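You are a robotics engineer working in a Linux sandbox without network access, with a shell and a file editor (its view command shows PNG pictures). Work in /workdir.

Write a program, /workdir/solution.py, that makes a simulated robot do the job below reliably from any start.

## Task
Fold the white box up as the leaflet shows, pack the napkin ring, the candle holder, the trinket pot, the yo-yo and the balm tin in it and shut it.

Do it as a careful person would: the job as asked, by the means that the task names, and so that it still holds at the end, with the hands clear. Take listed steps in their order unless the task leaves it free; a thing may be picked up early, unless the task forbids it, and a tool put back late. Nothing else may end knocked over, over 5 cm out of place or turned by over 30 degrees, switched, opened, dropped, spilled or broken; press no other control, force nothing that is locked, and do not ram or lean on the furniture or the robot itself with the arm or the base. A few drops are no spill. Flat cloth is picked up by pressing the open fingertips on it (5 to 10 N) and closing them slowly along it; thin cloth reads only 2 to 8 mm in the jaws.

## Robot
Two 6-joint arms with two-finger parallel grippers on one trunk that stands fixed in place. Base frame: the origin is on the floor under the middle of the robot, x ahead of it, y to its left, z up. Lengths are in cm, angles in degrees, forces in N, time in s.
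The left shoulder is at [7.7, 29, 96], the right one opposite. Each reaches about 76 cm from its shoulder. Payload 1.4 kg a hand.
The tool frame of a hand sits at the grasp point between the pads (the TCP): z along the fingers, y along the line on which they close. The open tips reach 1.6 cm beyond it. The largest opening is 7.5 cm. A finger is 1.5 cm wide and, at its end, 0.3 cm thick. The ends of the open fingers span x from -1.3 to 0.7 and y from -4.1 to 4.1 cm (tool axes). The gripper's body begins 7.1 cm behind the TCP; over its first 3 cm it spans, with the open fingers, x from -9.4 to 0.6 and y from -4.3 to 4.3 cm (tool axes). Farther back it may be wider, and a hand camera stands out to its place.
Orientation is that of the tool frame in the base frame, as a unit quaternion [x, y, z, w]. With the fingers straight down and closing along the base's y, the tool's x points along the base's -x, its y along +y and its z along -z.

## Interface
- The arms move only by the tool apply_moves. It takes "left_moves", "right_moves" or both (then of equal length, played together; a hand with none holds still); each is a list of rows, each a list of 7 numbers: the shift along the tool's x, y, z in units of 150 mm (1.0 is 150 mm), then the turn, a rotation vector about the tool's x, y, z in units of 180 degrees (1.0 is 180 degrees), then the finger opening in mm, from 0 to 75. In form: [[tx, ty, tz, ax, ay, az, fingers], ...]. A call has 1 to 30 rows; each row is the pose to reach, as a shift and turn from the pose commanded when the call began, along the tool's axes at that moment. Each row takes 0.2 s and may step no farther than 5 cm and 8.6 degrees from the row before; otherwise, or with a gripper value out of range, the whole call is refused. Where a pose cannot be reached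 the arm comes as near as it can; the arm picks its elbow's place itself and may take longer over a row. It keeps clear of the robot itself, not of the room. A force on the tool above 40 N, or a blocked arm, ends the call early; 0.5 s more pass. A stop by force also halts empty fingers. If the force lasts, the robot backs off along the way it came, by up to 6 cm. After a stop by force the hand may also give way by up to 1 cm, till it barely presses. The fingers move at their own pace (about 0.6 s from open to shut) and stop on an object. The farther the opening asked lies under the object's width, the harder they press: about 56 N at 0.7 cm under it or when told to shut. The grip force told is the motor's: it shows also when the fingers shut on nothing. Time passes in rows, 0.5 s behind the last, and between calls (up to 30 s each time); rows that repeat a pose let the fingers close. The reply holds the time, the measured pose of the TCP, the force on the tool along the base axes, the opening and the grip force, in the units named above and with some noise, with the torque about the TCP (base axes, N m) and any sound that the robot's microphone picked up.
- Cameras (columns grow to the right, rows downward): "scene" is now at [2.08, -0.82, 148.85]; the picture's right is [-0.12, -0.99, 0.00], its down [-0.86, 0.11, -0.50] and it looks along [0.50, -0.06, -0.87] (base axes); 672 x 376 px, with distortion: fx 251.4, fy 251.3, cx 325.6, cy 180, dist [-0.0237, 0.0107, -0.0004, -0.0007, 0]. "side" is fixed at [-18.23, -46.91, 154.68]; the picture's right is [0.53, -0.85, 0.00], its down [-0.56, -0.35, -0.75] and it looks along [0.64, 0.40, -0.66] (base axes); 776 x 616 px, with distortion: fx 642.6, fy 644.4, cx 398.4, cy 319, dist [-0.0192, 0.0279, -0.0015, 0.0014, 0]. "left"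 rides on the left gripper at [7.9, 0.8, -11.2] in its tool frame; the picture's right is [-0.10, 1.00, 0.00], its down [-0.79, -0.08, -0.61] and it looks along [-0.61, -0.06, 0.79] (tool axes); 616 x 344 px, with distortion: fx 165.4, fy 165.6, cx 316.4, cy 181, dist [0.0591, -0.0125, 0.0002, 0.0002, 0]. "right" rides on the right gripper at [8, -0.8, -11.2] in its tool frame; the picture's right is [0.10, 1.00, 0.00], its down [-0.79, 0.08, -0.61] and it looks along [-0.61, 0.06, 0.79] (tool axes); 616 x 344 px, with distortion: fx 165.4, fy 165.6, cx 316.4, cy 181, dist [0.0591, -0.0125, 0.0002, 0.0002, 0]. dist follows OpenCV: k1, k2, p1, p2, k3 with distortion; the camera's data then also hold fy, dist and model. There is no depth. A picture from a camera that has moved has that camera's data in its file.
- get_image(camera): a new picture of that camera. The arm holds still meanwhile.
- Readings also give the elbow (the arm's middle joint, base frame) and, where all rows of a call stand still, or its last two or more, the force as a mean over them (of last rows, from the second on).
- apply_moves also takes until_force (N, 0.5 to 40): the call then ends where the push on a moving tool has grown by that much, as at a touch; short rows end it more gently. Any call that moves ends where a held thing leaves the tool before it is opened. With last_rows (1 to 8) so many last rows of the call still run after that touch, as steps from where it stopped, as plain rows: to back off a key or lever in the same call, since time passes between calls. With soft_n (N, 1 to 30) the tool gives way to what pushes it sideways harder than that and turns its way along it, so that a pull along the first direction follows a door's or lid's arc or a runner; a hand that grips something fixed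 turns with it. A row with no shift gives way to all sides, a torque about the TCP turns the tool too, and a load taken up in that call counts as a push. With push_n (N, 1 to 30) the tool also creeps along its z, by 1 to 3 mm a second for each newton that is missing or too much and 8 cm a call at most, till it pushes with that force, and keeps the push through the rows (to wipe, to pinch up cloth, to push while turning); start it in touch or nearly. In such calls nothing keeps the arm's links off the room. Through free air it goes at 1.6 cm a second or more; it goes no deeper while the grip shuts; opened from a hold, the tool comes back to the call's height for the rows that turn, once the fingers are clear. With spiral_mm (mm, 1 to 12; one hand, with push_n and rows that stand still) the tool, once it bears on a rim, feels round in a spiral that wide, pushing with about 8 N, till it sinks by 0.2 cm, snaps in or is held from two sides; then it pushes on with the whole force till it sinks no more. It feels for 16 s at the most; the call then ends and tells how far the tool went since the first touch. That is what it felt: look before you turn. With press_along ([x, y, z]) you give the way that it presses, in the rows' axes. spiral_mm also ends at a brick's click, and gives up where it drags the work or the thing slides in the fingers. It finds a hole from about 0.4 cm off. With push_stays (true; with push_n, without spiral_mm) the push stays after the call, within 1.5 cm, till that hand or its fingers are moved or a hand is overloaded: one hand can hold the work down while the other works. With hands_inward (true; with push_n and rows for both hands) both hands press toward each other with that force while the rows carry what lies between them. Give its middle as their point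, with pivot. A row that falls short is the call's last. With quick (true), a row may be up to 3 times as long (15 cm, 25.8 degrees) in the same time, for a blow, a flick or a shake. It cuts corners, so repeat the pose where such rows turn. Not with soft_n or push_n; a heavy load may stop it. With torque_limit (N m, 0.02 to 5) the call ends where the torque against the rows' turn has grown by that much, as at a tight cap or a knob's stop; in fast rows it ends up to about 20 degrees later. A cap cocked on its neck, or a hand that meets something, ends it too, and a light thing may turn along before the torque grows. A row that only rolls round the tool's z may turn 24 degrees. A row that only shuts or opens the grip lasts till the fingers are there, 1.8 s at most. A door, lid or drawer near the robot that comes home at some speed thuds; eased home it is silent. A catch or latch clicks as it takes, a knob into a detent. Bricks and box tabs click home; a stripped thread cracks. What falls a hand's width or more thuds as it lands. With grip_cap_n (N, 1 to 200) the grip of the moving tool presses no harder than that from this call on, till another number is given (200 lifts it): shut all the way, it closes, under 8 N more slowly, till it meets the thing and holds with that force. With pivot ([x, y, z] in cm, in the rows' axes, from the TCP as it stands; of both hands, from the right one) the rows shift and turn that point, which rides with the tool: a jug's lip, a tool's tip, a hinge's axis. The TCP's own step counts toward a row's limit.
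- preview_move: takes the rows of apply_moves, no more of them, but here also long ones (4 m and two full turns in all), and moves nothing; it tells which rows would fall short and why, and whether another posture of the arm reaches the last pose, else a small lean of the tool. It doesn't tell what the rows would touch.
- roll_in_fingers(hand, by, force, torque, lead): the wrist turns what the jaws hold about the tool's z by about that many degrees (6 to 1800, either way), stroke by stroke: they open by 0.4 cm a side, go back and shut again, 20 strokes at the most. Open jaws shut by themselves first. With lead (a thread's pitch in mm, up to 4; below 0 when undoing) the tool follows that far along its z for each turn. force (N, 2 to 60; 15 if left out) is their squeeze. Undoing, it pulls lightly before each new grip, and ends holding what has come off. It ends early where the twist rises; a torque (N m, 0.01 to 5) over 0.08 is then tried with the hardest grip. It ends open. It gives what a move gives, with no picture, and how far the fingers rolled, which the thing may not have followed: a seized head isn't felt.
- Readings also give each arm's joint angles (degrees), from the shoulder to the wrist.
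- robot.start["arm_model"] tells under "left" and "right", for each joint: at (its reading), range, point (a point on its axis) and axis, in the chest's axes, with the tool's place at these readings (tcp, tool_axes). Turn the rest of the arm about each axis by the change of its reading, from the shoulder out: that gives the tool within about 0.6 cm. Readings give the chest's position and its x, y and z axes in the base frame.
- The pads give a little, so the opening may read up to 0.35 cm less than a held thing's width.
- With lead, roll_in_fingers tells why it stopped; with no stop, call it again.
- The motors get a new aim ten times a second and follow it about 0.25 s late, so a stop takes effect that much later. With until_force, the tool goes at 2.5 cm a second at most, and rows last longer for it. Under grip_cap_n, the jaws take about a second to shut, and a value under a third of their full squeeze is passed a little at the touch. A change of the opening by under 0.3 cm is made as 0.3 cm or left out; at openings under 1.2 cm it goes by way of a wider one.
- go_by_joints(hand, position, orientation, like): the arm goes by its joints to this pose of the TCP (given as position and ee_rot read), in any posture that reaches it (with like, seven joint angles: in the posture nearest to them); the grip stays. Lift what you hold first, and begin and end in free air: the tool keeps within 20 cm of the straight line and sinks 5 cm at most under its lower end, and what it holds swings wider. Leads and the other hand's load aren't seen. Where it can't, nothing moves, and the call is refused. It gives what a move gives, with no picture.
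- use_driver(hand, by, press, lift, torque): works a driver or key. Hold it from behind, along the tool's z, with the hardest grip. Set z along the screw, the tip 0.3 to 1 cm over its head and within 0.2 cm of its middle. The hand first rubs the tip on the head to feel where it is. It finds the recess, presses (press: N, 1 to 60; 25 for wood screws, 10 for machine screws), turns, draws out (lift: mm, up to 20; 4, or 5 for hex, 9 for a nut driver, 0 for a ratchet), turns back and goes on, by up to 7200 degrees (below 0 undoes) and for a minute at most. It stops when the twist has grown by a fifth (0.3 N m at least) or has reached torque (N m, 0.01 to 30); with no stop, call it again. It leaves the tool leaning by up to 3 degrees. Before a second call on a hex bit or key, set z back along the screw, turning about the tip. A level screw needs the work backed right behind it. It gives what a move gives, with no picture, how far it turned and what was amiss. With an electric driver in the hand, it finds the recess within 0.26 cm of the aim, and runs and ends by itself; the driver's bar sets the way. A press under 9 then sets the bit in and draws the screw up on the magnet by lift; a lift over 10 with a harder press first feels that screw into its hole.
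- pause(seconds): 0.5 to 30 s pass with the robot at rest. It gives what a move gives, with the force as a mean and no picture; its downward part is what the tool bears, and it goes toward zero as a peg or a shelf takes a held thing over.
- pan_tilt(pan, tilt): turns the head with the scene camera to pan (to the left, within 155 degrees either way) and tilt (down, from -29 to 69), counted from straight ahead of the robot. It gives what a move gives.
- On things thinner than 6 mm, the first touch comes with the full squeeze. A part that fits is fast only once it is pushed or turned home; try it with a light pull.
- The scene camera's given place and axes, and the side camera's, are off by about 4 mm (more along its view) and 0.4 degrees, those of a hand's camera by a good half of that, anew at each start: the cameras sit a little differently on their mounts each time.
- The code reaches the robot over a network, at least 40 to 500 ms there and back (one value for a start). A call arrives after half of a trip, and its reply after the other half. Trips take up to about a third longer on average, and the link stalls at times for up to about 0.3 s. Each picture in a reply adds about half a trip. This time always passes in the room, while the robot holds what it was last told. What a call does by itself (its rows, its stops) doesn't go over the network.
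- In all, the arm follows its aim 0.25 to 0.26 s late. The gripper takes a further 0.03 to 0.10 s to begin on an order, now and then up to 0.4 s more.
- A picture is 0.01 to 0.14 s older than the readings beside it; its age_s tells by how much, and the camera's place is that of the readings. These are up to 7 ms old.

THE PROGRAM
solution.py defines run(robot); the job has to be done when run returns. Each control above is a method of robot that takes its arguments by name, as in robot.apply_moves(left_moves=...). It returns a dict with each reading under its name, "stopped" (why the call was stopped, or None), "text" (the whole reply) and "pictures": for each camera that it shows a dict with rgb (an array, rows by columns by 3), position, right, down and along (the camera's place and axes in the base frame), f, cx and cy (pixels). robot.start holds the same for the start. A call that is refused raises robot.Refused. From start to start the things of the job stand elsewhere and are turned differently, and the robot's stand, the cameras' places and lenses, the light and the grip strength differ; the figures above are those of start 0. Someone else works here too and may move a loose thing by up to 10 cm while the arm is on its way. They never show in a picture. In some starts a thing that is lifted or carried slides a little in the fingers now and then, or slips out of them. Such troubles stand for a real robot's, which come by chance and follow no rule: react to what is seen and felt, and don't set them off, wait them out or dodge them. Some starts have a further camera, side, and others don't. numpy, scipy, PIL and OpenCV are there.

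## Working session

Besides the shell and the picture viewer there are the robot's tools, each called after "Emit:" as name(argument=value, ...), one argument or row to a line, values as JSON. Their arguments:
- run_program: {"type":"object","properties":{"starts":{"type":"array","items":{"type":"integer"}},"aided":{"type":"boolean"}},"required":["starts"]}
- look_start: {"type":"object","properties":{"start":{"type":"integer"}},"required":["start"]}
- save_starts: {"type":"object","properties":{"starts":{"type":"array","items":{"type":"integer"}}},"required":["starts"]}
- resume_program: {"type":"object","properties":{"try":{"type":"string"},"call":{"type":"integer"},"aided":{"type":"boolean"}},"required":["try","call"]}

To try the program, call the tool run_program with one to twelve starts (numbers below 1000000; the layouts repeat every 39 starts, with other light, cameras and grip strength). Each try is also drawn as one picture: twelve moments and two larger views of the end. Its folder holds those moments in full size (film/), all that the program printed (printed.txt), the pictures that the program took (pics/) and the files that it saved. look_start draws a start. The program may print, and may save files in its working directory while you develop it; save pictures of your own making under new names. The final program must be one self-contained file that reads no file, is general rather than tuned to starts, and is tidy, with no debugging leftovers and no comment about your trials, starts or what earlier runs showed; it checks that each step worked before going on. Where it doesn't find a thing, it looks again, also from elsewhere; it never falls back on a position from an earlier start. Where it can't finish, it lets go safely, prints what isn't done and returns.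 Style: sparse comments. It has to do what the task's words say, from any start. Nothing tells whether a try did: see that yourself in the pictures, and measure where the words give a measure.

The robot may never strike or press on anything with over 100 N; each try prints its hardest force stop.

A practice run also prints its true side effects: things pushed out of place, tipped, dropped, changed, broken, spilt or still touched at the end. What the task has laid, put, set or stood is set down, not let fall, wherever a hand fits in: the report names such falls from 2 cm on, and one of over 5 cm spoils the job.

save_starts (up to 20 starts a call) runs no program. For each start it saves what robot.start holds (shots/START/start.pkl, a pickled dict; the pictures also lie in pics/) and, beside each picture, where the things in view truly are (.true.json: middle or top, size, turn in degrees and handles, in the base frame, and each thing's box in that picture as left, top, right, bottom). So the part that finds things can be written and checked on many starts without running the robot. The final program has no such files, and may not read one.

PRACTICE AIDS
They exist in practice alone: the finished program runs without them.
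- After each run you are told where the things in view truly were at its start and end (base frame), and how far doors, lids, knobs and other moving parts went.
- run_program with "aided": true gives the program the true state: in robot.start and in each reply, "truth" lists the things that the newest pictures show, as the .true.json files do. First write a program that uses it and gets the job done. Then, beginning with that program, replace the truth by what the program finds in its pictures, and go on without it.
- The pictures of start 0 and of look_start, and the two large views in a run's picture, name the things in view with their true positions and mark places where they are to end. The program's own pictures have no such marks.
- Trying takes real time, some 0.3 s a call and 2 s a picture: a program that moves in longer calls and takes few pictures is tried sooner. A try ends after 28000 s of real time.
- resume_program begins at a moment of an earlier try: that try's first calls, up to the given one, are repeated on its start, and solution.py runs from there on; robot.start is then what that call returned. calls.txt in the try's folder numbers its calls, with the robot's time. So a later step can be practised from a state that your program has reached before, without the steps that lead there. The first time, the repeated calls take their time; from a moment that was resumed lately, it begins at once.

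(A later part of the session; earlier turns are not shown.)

```bash
cd /workdir && cat src/40_arm.py src/50_rig.py
```

```text
# ---------------------------------------------------------------- the arms

LAG = np.array([.05, .22, .22, .5, .4, .4])         # degrees that friction holds a joint back
STIFFNESS = np.array([350, 350, 350, 35, 20, 20.])  # N m per radian


class Arm:
    """Poses are those of the point midway between the fingertips, with the arm's errors taken out."""

    def __init__(self, rig, hand):
        self.rig, self.hand = rig, hand
        self.error = np.zeros(15)  # joint offsets, base shift, camera mount
        self.grip = min(75., 10 * self.width)
        self.contact = TIP
        self.restart()
        self.adrift = False

    def restart(self):
        self.q = self.sent = self.read()
        self.aim, self.row = self.pose(), np.r_[self.q, self.grip]
        self.lead, self.trim, self.force = np.zeros(6), np.zeros(6), np.zeros(3)

    @property
    def width(self):
        return self.rig.last[self.hand + '_width']

    def read(self):
        last = self.rig.last
        return ik(self.hand, np.array(last[self.hand + '_position']), Rot.from_quat(last[self.hand + '_ee_rot']).as_matrix())

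    def pose(self, q=None):
        p, R = fk(self.hand, (self.read() if q is None else q) + self.error[:6])
        return p + R @ TIP + self.error[6:9], R

    def joints(self, p, R):
        q = ik(self.hand, p - R @ TIP - self.error[6:9], R)
        return None if q is None else q - self.error[:6]

    def nearest_joints(self, p, R, guess):
        """Near the end of a joint's range the hand leans by a few degrees instead."""
        def misfit(q):
            tip, axes = self.pose(q)
            return np.r_[(tip - p) * 200, turn_of(axes @ R.T)]

        q = self.joints(p, R)
        if slack_in_joints(q) >= 0:
            return q
        best = least_squares(misfit, np.clip(guess, *LIMITS.T), bounds=LIMITS.T, ftol=1e-5)
        if np.linalg.norm(best.fun) > 9:
            raise Blocked(f'the {self.hand} arm cannot reach {np.round(p)}')
        return best.x

    def parts(self, q=None, width=None):
        q = self.read() if q is None else q
        return arm_parts(self.hand, q + self.error[:6], self.error[6:9], self.width if width is None else width)

    def wind_up(self, q, force):
        """How far the soft joints must be sent past q for the contact point to push with force."""
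        p, R, joints, axes = chain(self.hand, q)
        return np.degrees(np.sum(axes * np.cross(p + R @ self.contact - joints, force), 1) / 100 / STIFFNESS)

    def plan(self, *way, step=3., turn=7., hold=0, force=None, grip=None):
        """Rows through the poses (place, axes and perhaps a grip), ending with force and hold rows at rest."""
        stops, (p, R), grip = [], self.aim, self.grip if grip is None else grip
        for goal, axes, *new_grip in way:
            grip, swing = new_grip[0] if new_grip else grip, turn_of(R.T @ axes)
            n = math.ceil(max(1, np.linalg.norm(goal - p) / step, np.linalg.norm(swing) / turn))
            for t in np.arange(1, n + 1) / n:
                stops.append((self.nearest_joints(p + (goal - p) * t, R @ turned(swing * t), stops[-1][0] if stops else self.q), grip))
            p, R = goal, axes
        stops += [(stops[-1][0] if stops else self.q, grip)] * hold
        old, new, rows = self.force, self.force if force is None else np.array(force, float), []
        for k, (q, g) in enumerate(stops):
            self.lead, self.q = np.clip(self.lead + (q - self.q) * 3, -LAG, LAG), q
            push = old + (new - old) * min(1, (k + 1) / max(1, len(stops) - hold / 2))
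            rows.append(np.r_[np.clip(q + self.lead + self.trim + self.wind_up(q, push), *(LIMITS + [-.8, .8]).T), g, q])
        self.aim, self.force, self.grip = (p, R), new, grip
        return rows

    def move(self, *way, cap=None, push=None, **how):
        self.adrift |= push is not None
        self.rig.play({self: self.plan(*way, **how)}, cap, push)

    def to(self, p, **how):
        self.move((p, self.aim[1]), **how)

    def true_up(self):
        """Make up for what the arm trails its aim by in free air."""
        self.trim = self.trim + np.clip(self.q - self.read(), -3, 3) * np.repeat([.6, .3], 3)

    def press(self, force, hold=3):
        self.move(force=-Z * force, hold=hold)

    def go(self, p, R, **how):
        """By the joints where the straight way is out of their range."""
        try:
            rows = self.plan((p, R), **how)
        except Blocked:
            goal = self.joints(p, R)
            if slack_in_joints(goal) < 0:
                raise
            rows = self.plan(*(self.pose(q) for q in np.linspace(self.q, goal, 13)[1:]), **how)
        self.rig.play({self: rows})

    def swing(self, p, R, **how):
        """Through free air."""
        self.trim, self.contact = np.zeros(6), TIP
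        self.recover()
        self.go(p, R, **how)

    def recover(self):
        """After a stop the robot's own idea of the commanded pose is only roughly known: set it anew."""
        if self.adrift:
            p, R = fk(self.hand, self.sent)
            try:
                self.rig.call('go_by_joints', hand=self.hand, position=p.tolist(), orientation=Rot.from_matrix(R).as_quat().tolist(),
                              like=self.rig.last[self.hand + '_joint angles'])
            except self.rig.robot.Refused as why:
                log('refused', why)  #D
                return
            self.adrift = False


def row_between(hand, q0, q1):
    (p0, R0), (p1, R1) = fk(hand, q0), fk(hand, q1)
    return np.r_[(p1 - p0) @ R0 / 15, turn_of(R0.T @ R1) / 180]


class Rig:
    """The robot with both arms and its cameras, and what it knows of the box."""

    def __init__(self, robot):
        self.robot, self.last, self.heard = robot, robot.start, ''
        self.left, self.right = self.arms = Arm(self, 'left'), Arm(self, 'right')
        self.box = Box()
        self.head_error, self.sightings, self.box_places, self.views = np.zeros(6), [], [], []

    def call(self, name, **arguments):
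        self.last = getattr(self.robot, name)(**arguments)
        self.heard += str(self.last.get('heard') or '')

    def play(self, plans, cap=None, push=None):
        """Run both arms' rows together, in calls and steps that the robot accepts."""
        while any(plans.values()):
            count = max(map(len, plans.values()))
            plans = {arm: rows + (rows or [arm.row])[-1:] * (count - len(rows)) for arm, rows in plans.items()}
            chunk, done = {arm: [] for arm in plans}, []
            while len(done) < 30 and (not done or done[-1] < count):
                k = done[-1] if done else 0
                ends = {arm: (chunk[arm][-1][:6] if done else arm.sent, rows[k]) for arm, rows in plans.items()}
                strides = [abs(row_between(arm.hand, q, row[:6])) for arm, (q, row) in ends.items()]
                n = math.ceil(max(1, *(max(np.linalg.norm(s[:3]) * 15 / 4.6, np.linalg.norm(s[3:]) * 180 / 8.1) for s in strides)))
                for arm, (q, row) in ends.items():
                    chunk[arm].append(np.r_[q + (row[:6] - q) / n, row[6:]])
                done.append(k + (n == 1))
            moves = {arm.hand + '_moves': [[*row_between(arm.hand, arm.sent, row[:6]).tolist(), float(row[6])] for row in rows]
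                     for arm, rows in chunk.items()}
            DEV.chunk = {arm.hand: rows for arm, rows in chunk.items()}  #D
            self.call('apply_moves', **moves, **{key: n for key, n in (('grip_cap_n', cap), ('push_n', push)) if n})
            for arm, rows in chunk.items():
                arm.sent, arm.row = rows[-1][:6], rows[-1]
            why, cap = self.last['stopped'] or next((key for key in self.last if 'out of reach' in key), ''), None
            if why:
                log('  !!', why, *[v for k, v in self.last.items() if 'out of reach' in k])  #D
                for arm in self.arms:
                    arm.sent, arm.adrift = arm.read(), True
                if 'left the tool' not in why:
                    for arm in self.arms:
                        arm.restart()
                    raise Blocked(why)
                # card that springs out of the jaws ends a call as well; go on from that row
                k = done[min(len(done), max(2, int(why.split('row ')[1].split()[0]))) - 2]
                plans = {arm: plans.get(arm, [])[k:] or [arm.row] for arm in self.arms}
            else:
                plans = {arm: rows[done[-1]:] for arm, rows in plans.items()}

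    def camera_pose(self, camera, q, p, R, error):
        """Where a camera truly is that the robot believes to be at p, R."""
        if camera == 'scene':
            return p + error[:3], turned(error[3:]) @ R
        (p0, R0), (p1, R1) = fk(camera, q), fk(camera, q + error[:6])
        return p1 + error[6:9] + R1 @ ((p - p0) @ R0 + error[9:12]), R1 @ turned(error[12:]) @ R0.T @ R

    def view(self, camera):
        picture = self.robot.get_image(camera=camera)['pictures'][camera]
        arm = getattr(self, camera, None)
        u, _, v = np.linalg.svd(np.array([picture[k] for k in ('right', 'down', 'along')]).T)
        told = camera, arm and arm.read(), np.array(picture['position']), u @ v
        p, R = self.camera_pose(*told, arm.error if arm else self.head_error)
        parts = [PLATFORM] + [part for a in self.arms for k, part in enumerate(a.parts()) if a is not arm or k < 4]
        view = View(picture, p, R, (.07, .12) if arm else (.03, .02), parts)
        view.told = told
        DEV.keep(picture, view, parts)  #D
        return view

    def sight(self, view):
        """Note where this camera is as seen from the flat blank."""
        view, share, count, H = straighten(view, self.box)
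        log('  sight', view.told[0], round(share, 2), count, np.sqrt(np.diag(np.linalg.inv(H))[17:]))  #D
        if share < .85 or count < 70:
            return False
        spread = np.linalg.inv(H)[17:, 17:] + np.diag(np.repeat([.06, .12] if view.told[0] != 'scene' else [.01, .01], 3) ** 2)
        self.sightings.append((view.told, self.box.local(view.p), self.box.B.T @ view.R,
                               np.linalg.cholesky(np.linalg.inv(spread)).T, len(self.box_places) - 1))
        self.calibrate()
        return True

    def note_place(self, view):
        self.box_places.append(np.r_[self.box.c[:2], self.box.yaw])
        if not self.sight(view):
            self.box_places.pop()
            raise Failed('I cannot see the box well')

    def calibrate(self):
        """Find the errors of arms and cameras that explain all sightings of the blank."""
        def misfit(x):
            errors, rows = {'left': x[:15], 'right': x[15:30], 'scene': x[30:36]}, [x[:36] / usual]
            for told, p, R, weight, k in self.sightings:
                *centre, yaw = x[36 + 3 * k:39 + 3 * k]
                B, (p1, R1) = rot(Z, yaw), self.camera_pose(*told, errors[told[0]])
                rows.append(weight @ np.r_[B @ p + [*centre, TABLE] - p1, turn_of(B @ R @ R1.T)])
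            return np.concatenate(rows + [(x[36:] - start[36:]) / 20])

        usual = np.r_[np.tile(np.repeat([1.5, 3, .25, .2, .25], 3), 2), np.repeat([.5, .4], 3)]
        start = np.concatenate([self.left.error, self.right.error, self.head_error, *self.box_places])
        x = least_squares(misfit, start, x_scale='jac', ftol=1e-3).x
        x = least_squares(misfit, x, x_scale='jac', ftol=1e-3, loss='soft_l1', f_scale=2).x
        log('     misfit before', misfit(start)[36:][6 * len(self.sightings) - 6:][:6], 'rms', np.sqrt(np.mean(misfit(x)[36:] ** 2)).round(2))  #D
        self.left.error, self.right.error, self.head_error = x[:15], x[15:30], x[30:36]
        self.box_places = list(x[36:].reshape(-1, 3))
        self.box.c[:2], self.box.yaw = x[-3:-1], x[-1]
        for arm in self.arms:
            arm.aim = arm.pose(arm.q)

    def find_box(self, view, area, yaws):
        """Look for the box all over an area; true if one of the best places fits."""
        tries = []
        for yaw in yaws:
            box = copy.deepcopy(self.box)
            tries.append((search(view, box, area, [yaw]), box))
        fits = []
        for _, box in sorted(tries, key=lambda t: -t[0])[:6]:
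            share, count, _ = fit([copy.copy(view)], box, np.r_[2, 2, 5, self.crease_play()], [6, 5, 3, 2, 2])
            fits.append((share * min(1, count / 60), box))
        share, box = max(fits, key=lambda t: t[0])
        log('  find', round(share, 2), box.c, round(box.yaw, 1))  #D
        if share > .65:
            self.box.c, self.box.yaw = box.c, (box.yaw + 180) % 360 - 180
        return share > .65

    def crease_play(self):
        return [2. if abs(self.box.a[name]) > 3 else .2 for name in NAMES[1:]]

    def look(self, *cameras, loose=None):
        """Bring the box's place up to date, and measure the loose creases, each within its range."""
        loose = loose or {}
        views = [self.view(camera) for camera in cameras]
        for attempt in range(3):
            box, seen = copy.deepcopy(self.box), [copy.copy(view) for view in views]
            share, count, H = fit(seen, box, np.r_[1, 1, 2, self.crease_play()], [8, 5, 3, 2], ~moved_by(loose))
            if share > .6 and count > 30 and (np.diag(np.linalg.inv(H))[:3] < [.04, .04, .3]).all():
                break
            log('  poor look', cameras, round(share, 2), count, np.diag(np.linalg.inv(H))[:3])  #D
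            if 'scene' not in cameras:
                cameras, views = ('scene', *cameras), [self.view('scene')] + views
            elif not self.find_box(views[cameras.index('scene')], places(*self.box.c[:2], 13, 13, 1), self.box.yaw + np.arange(-42, 43, 6)):
                raise Failed('I cannot see the box')
        else:
            raise Failed('I cannot see the box')
        for k, (name, span) in enumerate(loose.items()):
            box.a[name], support = scan(seen, box, name, *span, moved_by([name]) & ~moved_by(list(loose)[k + 1:]))
            log(f'     scan {name} {box.a[name]:.0f} support {support:.0f}')  #D
        if loose:
            fit(seen, box, np.r_[.2, .2, .5, [2. if abs(box.a[name]) > 3 or name in loose else .2 for name in NAMES[1:]]], [2, 2])
        moved = np.linalg.norm(box.c - self.box.c) + abs(box.yaw - self.box.yaw) / 4
        self.box.c, self.box.yaw, self.views = box.c, box.yaw, seen
        self.box.a.update({name: box.a[name] for name in loose})
        DEV.looked(cameras, share, count, moved, loose)  #D
        return moved
```

```bash
cd /workdir && cat src/60_hands.py src/70_fold.py
```

```text
# ---------------------------------------------------------------- getting about

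NOTHING, FLAT = np.zeros(3), X + Y
SQUARE = 1.  # the yaw to begin with: folding turns the blank back a little
LID, MIDDLE = ((0, 17), (4, 17), (-4, 17), (0, 11), (5, 11)), ((0, 5.5), (0, 11), (5, 5), (-5, 5), (0, 17))
OUTLOOKS = {'left': [((38, 6, 16), lean(0)), ((38, 14, 12), roll(-45)), ((38, 14, 10), lean(-85, 30)),
                     ((41, 12, 10), lean(0, 25)), ((34, 10, 10), lean(-72, 44)), ((44, 2, 8), lean(-90))],
            'right': [((36, -12, 14), lean(20, 40)), ((38, -16, 11), lean(88, 40)), ((39, -19, 12), roll(45)),
                      ((41, -9, 10), lean(70, 22)), ((29, -12, 12), lean(25, -33))]}


class Hands(Rig):
    """Moves that every step needs."""

    def above(self, arm, p, R, height):
        """A pose over p, drawn back along the fingers or to the shoulder where reach or room run out."""
        def merit(top):
            q = arm.joints(top, R)
            slack = slack_in_joints(q)
            return min(1, slack / 10, self.room.gap(arm.parts(q)) / 2 if self.room and slack > 0 else 1)

        def best(way, backs):
            return max((p + (Z - way * [back, back, 0]) * (TABLE + height - p[2]) for back in backs), key=merit)

        top = best(R[:, 2], (0, .4, .8, 1.3))
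        return top if merit(top) > 0 else best(unit(p - [6, 30 * SIDE[arm.hand], p[2]]), (.4, -.4, .8, -.8, 1.3)), R

    def rise(self, arm, height=9.):
        if arm.force.any():
            arm.move(force=NOTHING, hold=1)
        if arm.aim[0][2] < TABLE + height - .1:
            arm.go(*self.above(arm, *arm.aim, height), step=2.5)

    def hover(self, arm, p, R, grip=None, height=9.):
        self.rise(arm, min(height, 9))
        arm.swing(*self.above(arm, p, R, height), grip=grip, hold=2)

    def park(self, *arms):
        for arm in arms:
            p = np.array([27, 46 * SIDE[arm.hand], 98.])
            if np.linalg.norm(arm.aim[0] - p) > 3:
                self.rise(arm, 11)
                arm.swing(p, lean(20 * SIDE[arm.hand], 10), step=4)

    def clearance(self, arm, p, R, width, things=(), box=None):
        """The least gap that a hand in this pose leaves, or less than zero if the arm can't take it."""
        q = arm.joints(p, R)
        if slack_in_joints(q) < 3:
            return -9.
        parts = arm.parts(q, width)
        P = np.concatenate(parts[:6])
        gaps = [self.room.gap(parts) - 1, (box or self.box).distance(P, standing=True).min() - .5]
        for name in things:
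            offset = P - self.things[name]
            gaps.append(np.maximum(np.hypot(*offset.T[:2]) - THINGS[name][0], offset[:, 2] - THINGS[name][1]).min())
        return min(gaps)

    def withdraw(self):
        """Let go and draw both hands back, whatever they were at."""
        for arm in self.arms:
            arm.trim, arm.contact = np.zeros(6), TIP
            with contextlib.suppress(Blocked):
                arm.to(arm.aim[0] + Z * .5 * (arm.force[2] < -8), force=NOTHING, hold=1)
                if arm.width > .15:
                    arm.move(grip=min(75, 10 * arm.width + 28), hold=5, cap=200)
        for arm in (self.right, self.left, self.right):
            with contextlib.suppress(Blocked):
                if arm.aim[0][2] < TABLE + 11:
                    arm.to(arm.aim[0] - arm.aim[1][:, 2] * 2 + Z, step=1)
                self.park(arm)
        self.park(*self.arms)

    def learn_arm(self, arm, count):
        """Look at the flat blank from several sides, to learn how far the arm is from where it reads."""
        DEV.step('learn ' + arm.hand)  #D
        good = 0
        for (x, y, z), R in OUTLOOKS[arm.hand]:
            p = np.array([x, np.clip(self.box.c[1] + y, -12, 36 if arm is self.left else 10), TABLE + z])
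            if good < count and self.clearance(arm, p, R, 7.5) > 0:
                arm.swing(p, R, grip=75, hold=2)
                view, box = self.view(arm.hand), copy.copy(self.box)
                self.check_box('scene')
                self.box.c, self.box.yaw = box.c, box.yaw
                good += self.sight(view)
        self.park(arm)
        if good < 2:
            raise Failed(f'the {arm.hand} camera does not find the box')

    def check_box(self, *cameras, loose=None):
        self.loose = loose or self.loose
        if self.look(*cameras, loose=loose) > 2:
            raise Moved('the box has moved')

    def handhold(self, way, spots):
        """Where and how the left fingertips best press on the blank to lead it through these poses, and the room they have."""
        best = -99,
        for at, azimuth in itertools.product(spots, (0, -45, 45, -90, 90)):
            gap = min(self.room.inland[self.room.cell(box.at(*at))] - 1 for box in way)
            for box, z in ((way[0], 8), *((box, CARD) for box in way[::-1])):
                if gap > best[0]:
                    gap = min(gap, self.clearance(self.left, box.at(*at, z), lean(azimuth), 0, box=box))
            best = max(best, (gap, at, lean(azimuth)), key=lambda hold: hold[0])
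            if gap > .5:
                break
        return best

    def route(self, x, y):
        """How to slide the box to x, y: the poses till it lies square, those after that, and the corner to turn it about."""
        box, best = self.box, (-99,)
        turn = SQUARE - box.yaw if abs(SQUARE - box.yaw) > 2.5 else 0
        for aside, sx in itertools.product(sorted(range(-14, 15, 2), key=lambda a: abs(a + turn / 4)), (1, -1)):
            pivot, end = np.array([sx * 6.5, -12.2, 0]), box.put(x + aside, y, SQUARE) if turn else box
            arc = [box.put(*(end.at(*pivot) - rot(Z, yaw) @ pivot)[:2], yaw) for yaw in box.yaw + np.linspace(0, turn, 4)]
            first = [box.put(*(box.c + (arc[0].c - box.c) * t)[:2], box.yaw) for t in (0, .33, .67)] + arc
            last = [end.put(*(end.c + ([x, y, TABLE] - end.c) * t)[:2], end.yaw) for t in (0, .5, 1)]
            gap = min(self.handhold(last, MIDDLE)[0], *(self.room.to_leaflet(b.corners()) - .5 for b in first + last))
            if turn:
                gap = min(gap, self.room.inland[self.room.cell(end.at(*pivot))] - 2,
                          *(self.clearance(self.right, end.at(*pivot), lean(70, 35), 0, box=b) for b in arc[::3]))
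                gap = min(gap, self.handhold(first, LID)[0]) if gap > best[0] else gap
            best = max(best, (gap, first, last, pivot if turn else None), key=lambda route: route[0])
            if gap > .5 or not turn:
                break
        if best[0] < -.4:
            raise Failed('there is no way to slide the box')
        return best[1:]

    def drag(self, x, y):
        """Turn the box square by a fingertip on the lid, about one on the front wall; then slide it to x, y."""
        DEV.step(f'drag {x:.1f} {y:.1f}')  #D
        first, last, pivot = self.route(x, y)
        self.park(self.right)
        if pivot is not None:
            hold = self.handhold(first, LID)[1:]
            self.slide(*hold, first[3].c, 1.5)
            self.steady(self.right, *pivot[:2], 70 - self.box.yaw, 35, force=9)
            self.slide(*hold, None, .6)
            self.park(self.right)
        self.slide(*self.handhold(last, MIDDLE)[1:], last[-1].c, .6)
        self.lift_off(self.left)

    def lift_off(self, arm):
        if arm.force.any():
            arm.move((arm.pose()[0] + Z * 3, arm.aim[1]), force=NOTHING, step=1)
        self.rise(arm, 8)

    def slide(self, at, R, goal, near):
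        """In short strokes, as the fingertip slips at times. With no goal the box turns square about the right hand."""
        arm, box = self.left, self.box
        for _ in range(18):
            tip, pivot = arm.pose()[0] if arm.force.any() else box.at(*at), self.right.pose()[0] * FLAT
            way = goal - box.c if goal is not None else pivot + rot(Z, np.clip(SQUARE - box.yaw, -12, 12)) @ (tip - pivot) - tip
            if np.linalg.norm(way) < near:
                return
            if arm.force.any() and np.linalg.norm(box.local(tip)[:2] - at) < 3:
                self.stroke(tip, way * min(1, 7 / np.linalg.norm(way)))
                made = (arm.pose()[0] - tip) * FLAT
                if goal is None:
                    turn = .85 * np.degrees(np.cross(tip - pivot, made)[2] / np.sum(((tip - pivot) * FLAT) ** 2))
                    box.c, box.yaw = pivot + rot(Z, turn) @ (box.c - pivot), box.yaw + turn
                else:
                    box.c = box.c + made * .9
                self.look('scene', 'left')
                DEV.say('after', arms=[arm])  #D
            else:
                self.lift_off(arm)
                self.hover(arm, box.at(*at), R, grip=0, height=8)
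                self.check_box('left')
                self.land(arm, box.at(*at, CARD), R, force=10)
        raise Failed('the box does not follow the finger')

    def stroke(self, tip, way, push=10):
        """The arm is soft, so it is told the friction that it has to overcome."""
        arm = self.left
        goal = (tip + way + unit(way) * .3) * FLAT + Z * arm.aim[0][2]
        arm.to(goal, step=.7, force=unit(way) * min(7.5, 4 + 1.5 * np.linalg.norm(way)) - Z * push, push=push, hold=2)
        for _ in range(3):
            DEV.say(f'stroke {way[:2]}', arms=[arm])  #D
            miss = (goal - arm.pose()[0]) * FLAT
            if miss @ unit(way) < .3 or np.linalg.norm(way) > 5:
                break
            arm.to(arm.aim[0] + miss * min(1, 1.2 / np.linalg.norm(miss)), step=.5, push=push, hold=2)
        arm.to(arm.pose()[0] * FLAT + Z * goal[2], force=-Z * push, push=push, hold=1)

    def tow(self, x, y):
        """Take the box by its locked front wall and slide it to x, y."""
        arm, box, R = self.right, self.box, roll(0, 25)
        DEV.step(f'tow {x:.1f} {y:.1f}', 'front', 'rim', 'inner', 'front ear L', 'front ear R')  #D
        self.park(self.left)
        self.hover(arm, *box.pose(-2.3, -7.55, 3.6, R), grip=35, height=10)
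        self.check_box('right')
        arm.move(box.pose(-2.3, -7.55, 6.5, R), step=2, hold=2, cap=200)
        arm.true_up()
        arm.move(box.pose(-2.3, -7.55, 3.6, R), step=1, hold=1)
        arm.move(grip=7, hold=6)
        DEV.say('pinched', 'front', 'rim', 'inner', arms=[arm])  #D
        for _ in range(3):
            self.look('scene')
            if np.linalg.norm([x, y, TABLE] - box.c) < .5 and abs(box.yaw) < 1.2:
                break
            turn, (p, axes) = rot(Z, -box.yaw), arm.aim
            arm.move((turn @ (p - box.c) + [x, y, TABLE], turn @ axes), step=1, turn=2, hold=2)
            box.c, box.yaw = np.array([x, y, TABLE]), 0.
            DEV.say('towed', 'front', 'rim', 'inner', arms=[arm])  #D
        arm.move(grip=35, hold=4)
        self.rise(arm)

    def land(self, arm, p, R, force):
        arm.move((p + Z * .9, R), step=2, hold=1, cap=200)
        arm.to(p, step=.4)
        arm.press(force)

    def steady(self, arm, x, y, azimuth, tilt, force=25, z=CARD):
        """Hold the box down with shut fingertips."""
        pose = x, y, z + .7 * cos_sin(tilt)[1], lean(azimuth, tilt)
        if arm.force.any() and np.linalg.norm(arm.aim[0] - self.box.at(*pose[:3])) < 1.5:
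            return
        DEV.step(f'steady {arm.hand} {x} {y}')  #D
        self.hover(arm, *self.box.pose(*pose), grip=0)
        self.check_box(arm.hand)
        self.land(arm, *self.box.pose(*pose), force=force)
        DEV.say('holds', arms=[arm])  #D


# ---------------------------------------------------------------- folding

# name: a point on the crease, the panel's length, how far out a finger pushes it, its stiffness
HINGES = {'side L': ((-7.65, 0), 5.12, 4.1, .5), 'side R': ((7.65, 0), 5.12, 4.1, .5), 'inner': ((0, -13.69), 5.06, 4.1, .5),
          'wing L': ((-7.2, 20.5), 4.3, 3.2, .42), 'wing R': ((7.2, 20.5), 4.3, 3.2, .42), 'flap': ((0, 27.8), 4.25, 3.2, .42)}
EAR_AZIMUTHS = {'back ear L': (-71, -82), 'back ear R': (-75, -88), 'front ear L': (90, 90), 'front ear R': (72, 86)}


def crease_moment(stiffness, angle):
    return stiffness * (.43 * angle + 5.7)


def ears_of(name):
    return [child for child in PANELS if PANELS[child][0] == name]


class Folder(Hands):
    """The folds. Card keeps a little over half of the angle it was bent to, so each is bent far over."""

    def outward(self, name):
        return self.box.B @ np.cross(Z, PANELS[name][2])

    def pry(self, name):
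        """Pinch a flat panel between its edge and a fingertip planted behind its crease, and roll it up."""
        arm, box, (at, length, *_) = self.left, self.box, HINGES[name]
        DEV.step('pry ' + name, name, *ears_of(name))  #D

        def pose(angle, width, up=0.):
            out = self.outward(name)
            A = rot(np.cross(out, Z), angle)
            return box.at(*at, CARD + up) - out * .15 + A @ out * width / 2, A @ box.B @ lean(-90 if at[0] else 0)

        def plant(width):
            arm.contact = TIP - Y * np.sign(at[0] or at[1]) * width / 2

        wide = length + 1.05
        self.hover(arm, *pose(-3.5, wide), grip=10 * wide, height=7.5)
        for tried in range(7):
            self.check_box('left', loose={name: (-4, 70)})
            if tried and box.a[name] > 16:
                return
            arm.move(pose(-3.5, wide, 1), grip=10 * wide, step=2, hold=2, cap=12)
            arm.true_up()
            arm.move(pose(-3.5, wide), step=.4)
            plant(wide)
            arm.press(26)
            arm.move(pose(-3.5, length + .15), grip=0, hold=8)
            DEV.say('shut', name, arms=[arm])  #D
            width = arm.width
            plant(width)
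            for angle in (15, 30, 44):
                arm.move(pose(angle, width), turn=2.5, hold=1)
                DEV.say(angle, name, arms=[arm])  #D
                if arm.width < length - 1.2:
                    arm.move(pose(angle, width, 1), force=NOTHING, hold=1)
                    break
            arm.move(grip=75, force=NOTHING, hold=3)
            arm.trim, arm.contact = np.zeros(6), TIP
            arm.move(pose(angle * .7, 7.5, 2.5), pose(-3.5, 7.5, 7.2), hold=1)
        raise Failed(f'the {name} does not come up')

    def sweep(self, name, peak, hardest):
        """Push a raised panel over to peak with shut fingertips, while the other hand holds the box."""
        arm, box, (at, length, _, stiffness) = self.left, self.box, HINGES[name]
        DEV.step('sweep ' + name, name, *ears_of(name))  #D

        def tip(angle):
            c, s = cos_sin(angle)
            if angle <= 90:
                return crease + out * (length * c + .45) + Z * (length * (s - 1) + r)
            v = r - .3 * min(1, (angle - 90) / 20)
            return crease + out * (v * c + .45 * s) + Z * (v * s - .45 * c)

        def hand(angle):
            if name == 'flap':
                return box.B @ roll(-18, 20)
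            return rot(np.cross(Z, out), np.interp(angle, [25, 40, 70], [3, 10, 18])) @ box.B @ lean(-90, 31)

        def reached():
            p = arm.pose()[0] - crease - .02 * arm.force
            x, z = p @ out, p[2]
            by_edge = np.arccos(np.clip((x - .45) / length, -1, 1))
            return np.degrees(max(by_edge, (np.arctan2(z, x) + 1) % (2 * np.pi) - 1 + np.arcsin(.45 / max(1, np.hypot(x, z)))))

        def push(angle):
            c, s = cos_sin(angle)
            lever = np.interp(angle, [75, 95], [length * (s + .15 * c), r])
            size = extra + max(np.interp(angle - start, [0, 25], [4, 8]), 2.5 + crease_moment(stiffness, angle) / lever)
            return size * (-out if angle < 90 else Z * c - out * s)

        def aim():
            return (self.outward(name), box.at(at[0], at[1] + 2 * ('wing' in name), CARD / 2), box.a[name],
                    max(HINGES[name][2], length * (1 - cos_sin(box.a[name])[1]) + .4))

        out, crease, start, r = aim()
        self.hover(arm, tip(start) + out * 1.4, hand(start), grip=0)
        self.check_box('left', loose={name: (0, 110), **{ear: (-60, 10) for ear in ears_of(name) if box.a[ear] < -8}})
        out, crease, start, r = aim()
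        if start < 8:
            return
        arm.move((tip(start) + out * 1.4 + Z * .8, hand(start)), step=2, hold=2, cap=200)
        arm.true_up()
        arm.to(tip(start) + out * 1.4, step=.6, hold=1)
        up, extra, angle, now = np.clip(arm.aim[0][2] - arm.pose()[0][2], -.5, .5) * .7, 0, start, start
        arm.to(tip(start) + Z * up, step=.5, force=-out * 2)
        for _ in range(30):
            angle = min(max(angle + 13, now + 5), max(angle + 4, now + 25), peak)
            arm.move((tip(angle) + Z * up, hand(angle)), step=.35, turn=3, force=push(angle), hold=1)
            now = reached()
            DEV.say(f'{angle:.0f} est {now:.0f} f {np.linalg.norm(arm.force):.1f}', name, arms=[arm])  #D
            if now > peak - 3 or np.linalg.norm(arm.force) > hardest:
                break
            if angle < 105:
                up = np.clip(up - .5 * (arm.pose()[0] - tip(angle))[2], -.8, .8)
            if angle - now > 12 or angle == peak:
                extra += 1.5 if angle < 140 else 4
            if now - angle > 8:
                extra = max(-3, extra - 1.5)
        rest = min(95, peak * .55)
        arm.move(*((tip(a), hand(a)) for a in np.arange(angle - 8, rest, -8)), (tip(rest) + out * .6 + Z * 4, hand(rest)), force=NOTHING)
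        box.a.update({name: .57 * (now - 10), **{ear: -40 for ear in ears_of(name)}})
        self.hover(arm, crease + out * 3 + box.B @ Y * 8 * (name != 'flap'), hand(25), grip=75, height=11)
        self.look('left', loose={name: (0, 110), **{ear: (-60, 10) for ear in ears_of(name)}})

    def fold_ear(self, arm, name, gap):
        """One finger swings an ear in past the side wall, then the jaws squeeze the two together."""
        box, sx, sy = self.box, 1 if name.endswith('R') else -1, 1 if name.startswith('back') else -1
        DEV.step('ear ' + name, name, PANELS[name][0])  #D

        def hand(angle):
            return box.B @ lean(np.interp(angle, [60, 150], EAR_AZIMUTHS[name]), 44)

        def pose(angle, aside=0., up=0.):
            c, s = cos_sin(angle)
            x, y = 7.65 - 4.4 * s + c * np.interp(angle, [90, 120], [1, .2]) + aside, 7.57 + 4.4 * c + .7 * s
            width, R = np.clip(9.6 - x, 0, 7.5), hand(angle)
            z = np.interp(angle, [30, 115, 140], [1.35, 3.3, 3.5]) + up
            return box.at(sx * x, sy * y, z) + R[:, 1] * np.sign(R[0, 1]) * sx * width / 2, R, width * 10

        def pinch(width, outer=8.1, z=3.3):
            return box.at(sx * (outer - width / 2), sy * 3.77, z), hand(160), width * 10

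        self.hover(arm, box.at(sx * 9, sy * 11, 1), hand(0), grip=0)
        self.check_box(arm.hand, loose={name: (-60, 110)})
        angle = box.a[name] - 22
        arm.move(pose(angle, 1.3, 5.5), pose(angle, 1.3), pose(angle), step=2, hold=1, cap=200)
        for end in (40, 100, 140):
            if end > angle:
                c, s = cos_sin(end)
                arm.move(*map(pose, np.linspace(angle, end, int((end - angle) / 8) + 2)[1:]),
                         force=-box.B @ [sx * c, sy * s, 0] * (1 + end / 70), hold=1)
                angle = end
                DEV.say(end, name, PANELS[name][0], arms=[arm])  #D
        arm.move(*map(pinch, (4, 3.3, 2.7, 2.1, gap)), force=NOTHING, hold=3)
        DEV.say('pinch', name, PANELS[name][0], arms=[arm])  #D
        arm.move(*(pinch(*v) for v in ((2.5, 7.8), (3.5, 7.6), (4.5, 7.5), (5.5, 7.5, 3.8), (6, 7.5, 4.5), (6, 7.5, 5.5), (6, 7.5, 7.5))))
        box.a[name] = 88
        self.hover(arm, box.at(sx * 4, sy * 8, 1), hand(0), grip=75, height=11)
        self.look(arm.hand, loose={name: (-60, 110)})

    def ease_out(self, name):
        """A side wall that leans in would stand in the way of the front wall's top."""
        arm, box, sx, R = self.right, self.box, 1 if name.endswith('R') else -1, lean(80, 43)
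        DEV.step('ease ' + name, name)  #D
        for far in (7.2, 7.45, 7.7):
            if box.a[name] > 89.7:
                self.hover(arm, *box.pose(sx * 5.3, -3.2, 4.3, R), grip=0, height=10.5)
                arm.move(box.pose(sx * 5.3, -3.2, 4.3, R), step=1.5, hold=2)
                arm.true_up()
                arm.to(box.at(.33 + sx * far, -3.2, 4.1), step=.5, hold=2)
                DEV.say('out', name, arms=[arm])  #D
                arm.to(box.at(sx * 5.3, -3.2, 4.3), step=.7)
                self.look_at_sides()

    def look_at_sides(self):
        self.hover(self.right, *self.box.pose(0, -9, 0, lean(85, 40)), height=11)
        self.look('right', loose={'side L': (70, 96), 'side R': (70, 96)})

    def roll_front(self):
        """Scoop up the front wall and roll its inner half down over the ears; the jaws end up pinching both."""
        arm, box, x = self.right, self.box, -2.3
        DEV.step('front', 'front', 'rim', 'inner', 'front ear L', 'front ear R')  #D

        def pose(front, over, r, swing, width):
            R = box.B @ roll(swing, 40)
            p = box.on('inner', x, -13.69 - r, -.2, front=front, rim=over / 2, inner=over / 2)
            return p - R[:, 1] * (width / 2 + .25 * np.clip((110 - over) / 40, 0, 1)), R, width * 10

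        def behind(y, z, swing=60, width=7.5):
            R = box.B @ roll(swing, 40)
            return box.at(x, y, z) + R[:, 1] * width / 2, R, width * 10

        flat = box.a['front'] < 20
        self.hover(arm, *(box.pose(x, -20.5, 0, roll(30, 40)) if flat else behind(-17, 1.8)[:2]), grip=0 if flat else 75)
        self.check_box('right', loose={'front': (-4, 100), 'inner': (0, 125)})
        if flat:
            arm.move(box.pose(x, -20.5, 1.6, roll(30, 40)), step=2, hold=2, cap=200)
            arm.true_up()
            arm.move(box.pose(x, -20.5, .9, roll(30, 40)), box.pose(x, -18.2, .9, roll(30, 40)), step=.7)
            stages = [(0, 20, 4.2, 30, 0, 0), (20, 35, 3.8, 30, 0, 0), (50, 45, 3.4, 32, 2, 0), (80, 50, 3.2, 35, 5, 0),
                      (90, 85, 3.4, 35, 6.2, 0), (90, 110, 3.6, 25, 5.2, 0), (90, 135, 3.6, 12, 3.7, 0)]
        else:
            # once it has been rolled it stands half up with the inner half hooked over
            arm.move(behind(-17, 1.8), step=2, hold=2, cap=200)
            arm.true_up()
            arm.move(behind(-11, 2), step=.8)
            arm.move(behind(-8.1, 3.4), step=.5, hold=2, cap=12, force=box.B @ Y * 6)
            arm.move(*(behind(*v) for v in np.linspace((-8.1, 3.4, 60, 7.5), (-8.1, 3, 42, 5), 7)[1:]), hold=2, force=box.B @ Y * 7)
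            stages = [(90, 85, 3.4, 42, 5, 7), (90, 110, 3.6, 27, 4.7, 5), (90, 135, 3.6, 12, 3.7, 0)]
        for a, b in zip(stages, stages[1:]):
            arm.move(*(pose(*v) for v in np.linspace(a[:5], b[:5], 6)[1:]), hold=2, cap=12, force=box.B @ Y * b[5])
            DEV.say(b, 'front', 'rim', 'inner', arms=[arm])  #D
        arm.move((*box.pose(x, -6.6, 2.8, roll(5, 40)), 37), (*box.pose(x, -7.1, 2.7, roll(2, 40)), 0),
                 box.pose(x, -7.6, 2.6, roll(0, 40)), step=.2, hold=6)
        DEV.say('shut', 'front', 'rim', 'inner', arms=[arm])  #D
        if not .5 < arm.width < 3:
            raise Failed('the front wall does not roll over')

    def seat_tabs(self):
        """Press on the front wall's top while the jaws ease and squeeze it, till the tabs click home."""
        left, right, box, x, R = self.left, self.right, self.box, -2.3, rot(Y, 4) @ lean(-90, 4)
        DEV.step('seat', 'front', 'rim', 'inner', 'front ear L', 'front ear R')  #D
        self.heard = ''
        right.to(box.at(x, -7.4, 2.5), grip=14, hold=5, cap=200)
        left.move(force=NOTHING, hold=1)
        left.move(*((box.at(*p), left.aim[1]) for p in ((1.2, 5.3, 5), (4, 7.5, 8.5), (7, 5, 9.5))),
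                  box.pose(7, 4, 9.5, R), box.pose(5.6, -7.35, 7.2, R), hold=2)
        left.true_up()
        left.to(box.at(5.6, -7.35, 5.6), step=.3)
        left.press(26, hold=4)
        DEV.say('press', 'front', 'rim', 'inner')  #D
        for _ in range(5):
            clicked = self.heard.count('click') >= 2
            left.press(3, hold=2)
            right.to(box.at(x, -7.6, 2.2), grip=8.5, hold=6)
            DEV.say('close', 'front', 'rim', 'inner')  #D
            left.press(30, hold=4)
            DEV.say('press', 'front', 'rim', 'inner')  #D
            right.move(grip=12.5, hold=6)
            DEV.say('ease', 'front', 'rim', 'inner')  #D
            if clicked:
                break
        left.move(force=NOTHING, hold=1)
        left.move(box.pose(5.6, -7.35, 7.5, R), box.pose(7, 4, 11, R))
        if 'click' not in self.heard:
            raise Failed('the tabs did not click')
        self.locked, self.loose = True, {}
        box.a.update({name: 90 for name in ('front', 'rim', 'inner', 'side L', 'side R', 'front ear L', 'front ear R')})
        right.move(grip=35, hold=4)
        DEV.say('open', 'front', 'rim', 'inner')  #D
        self.rise(right, 10)
```

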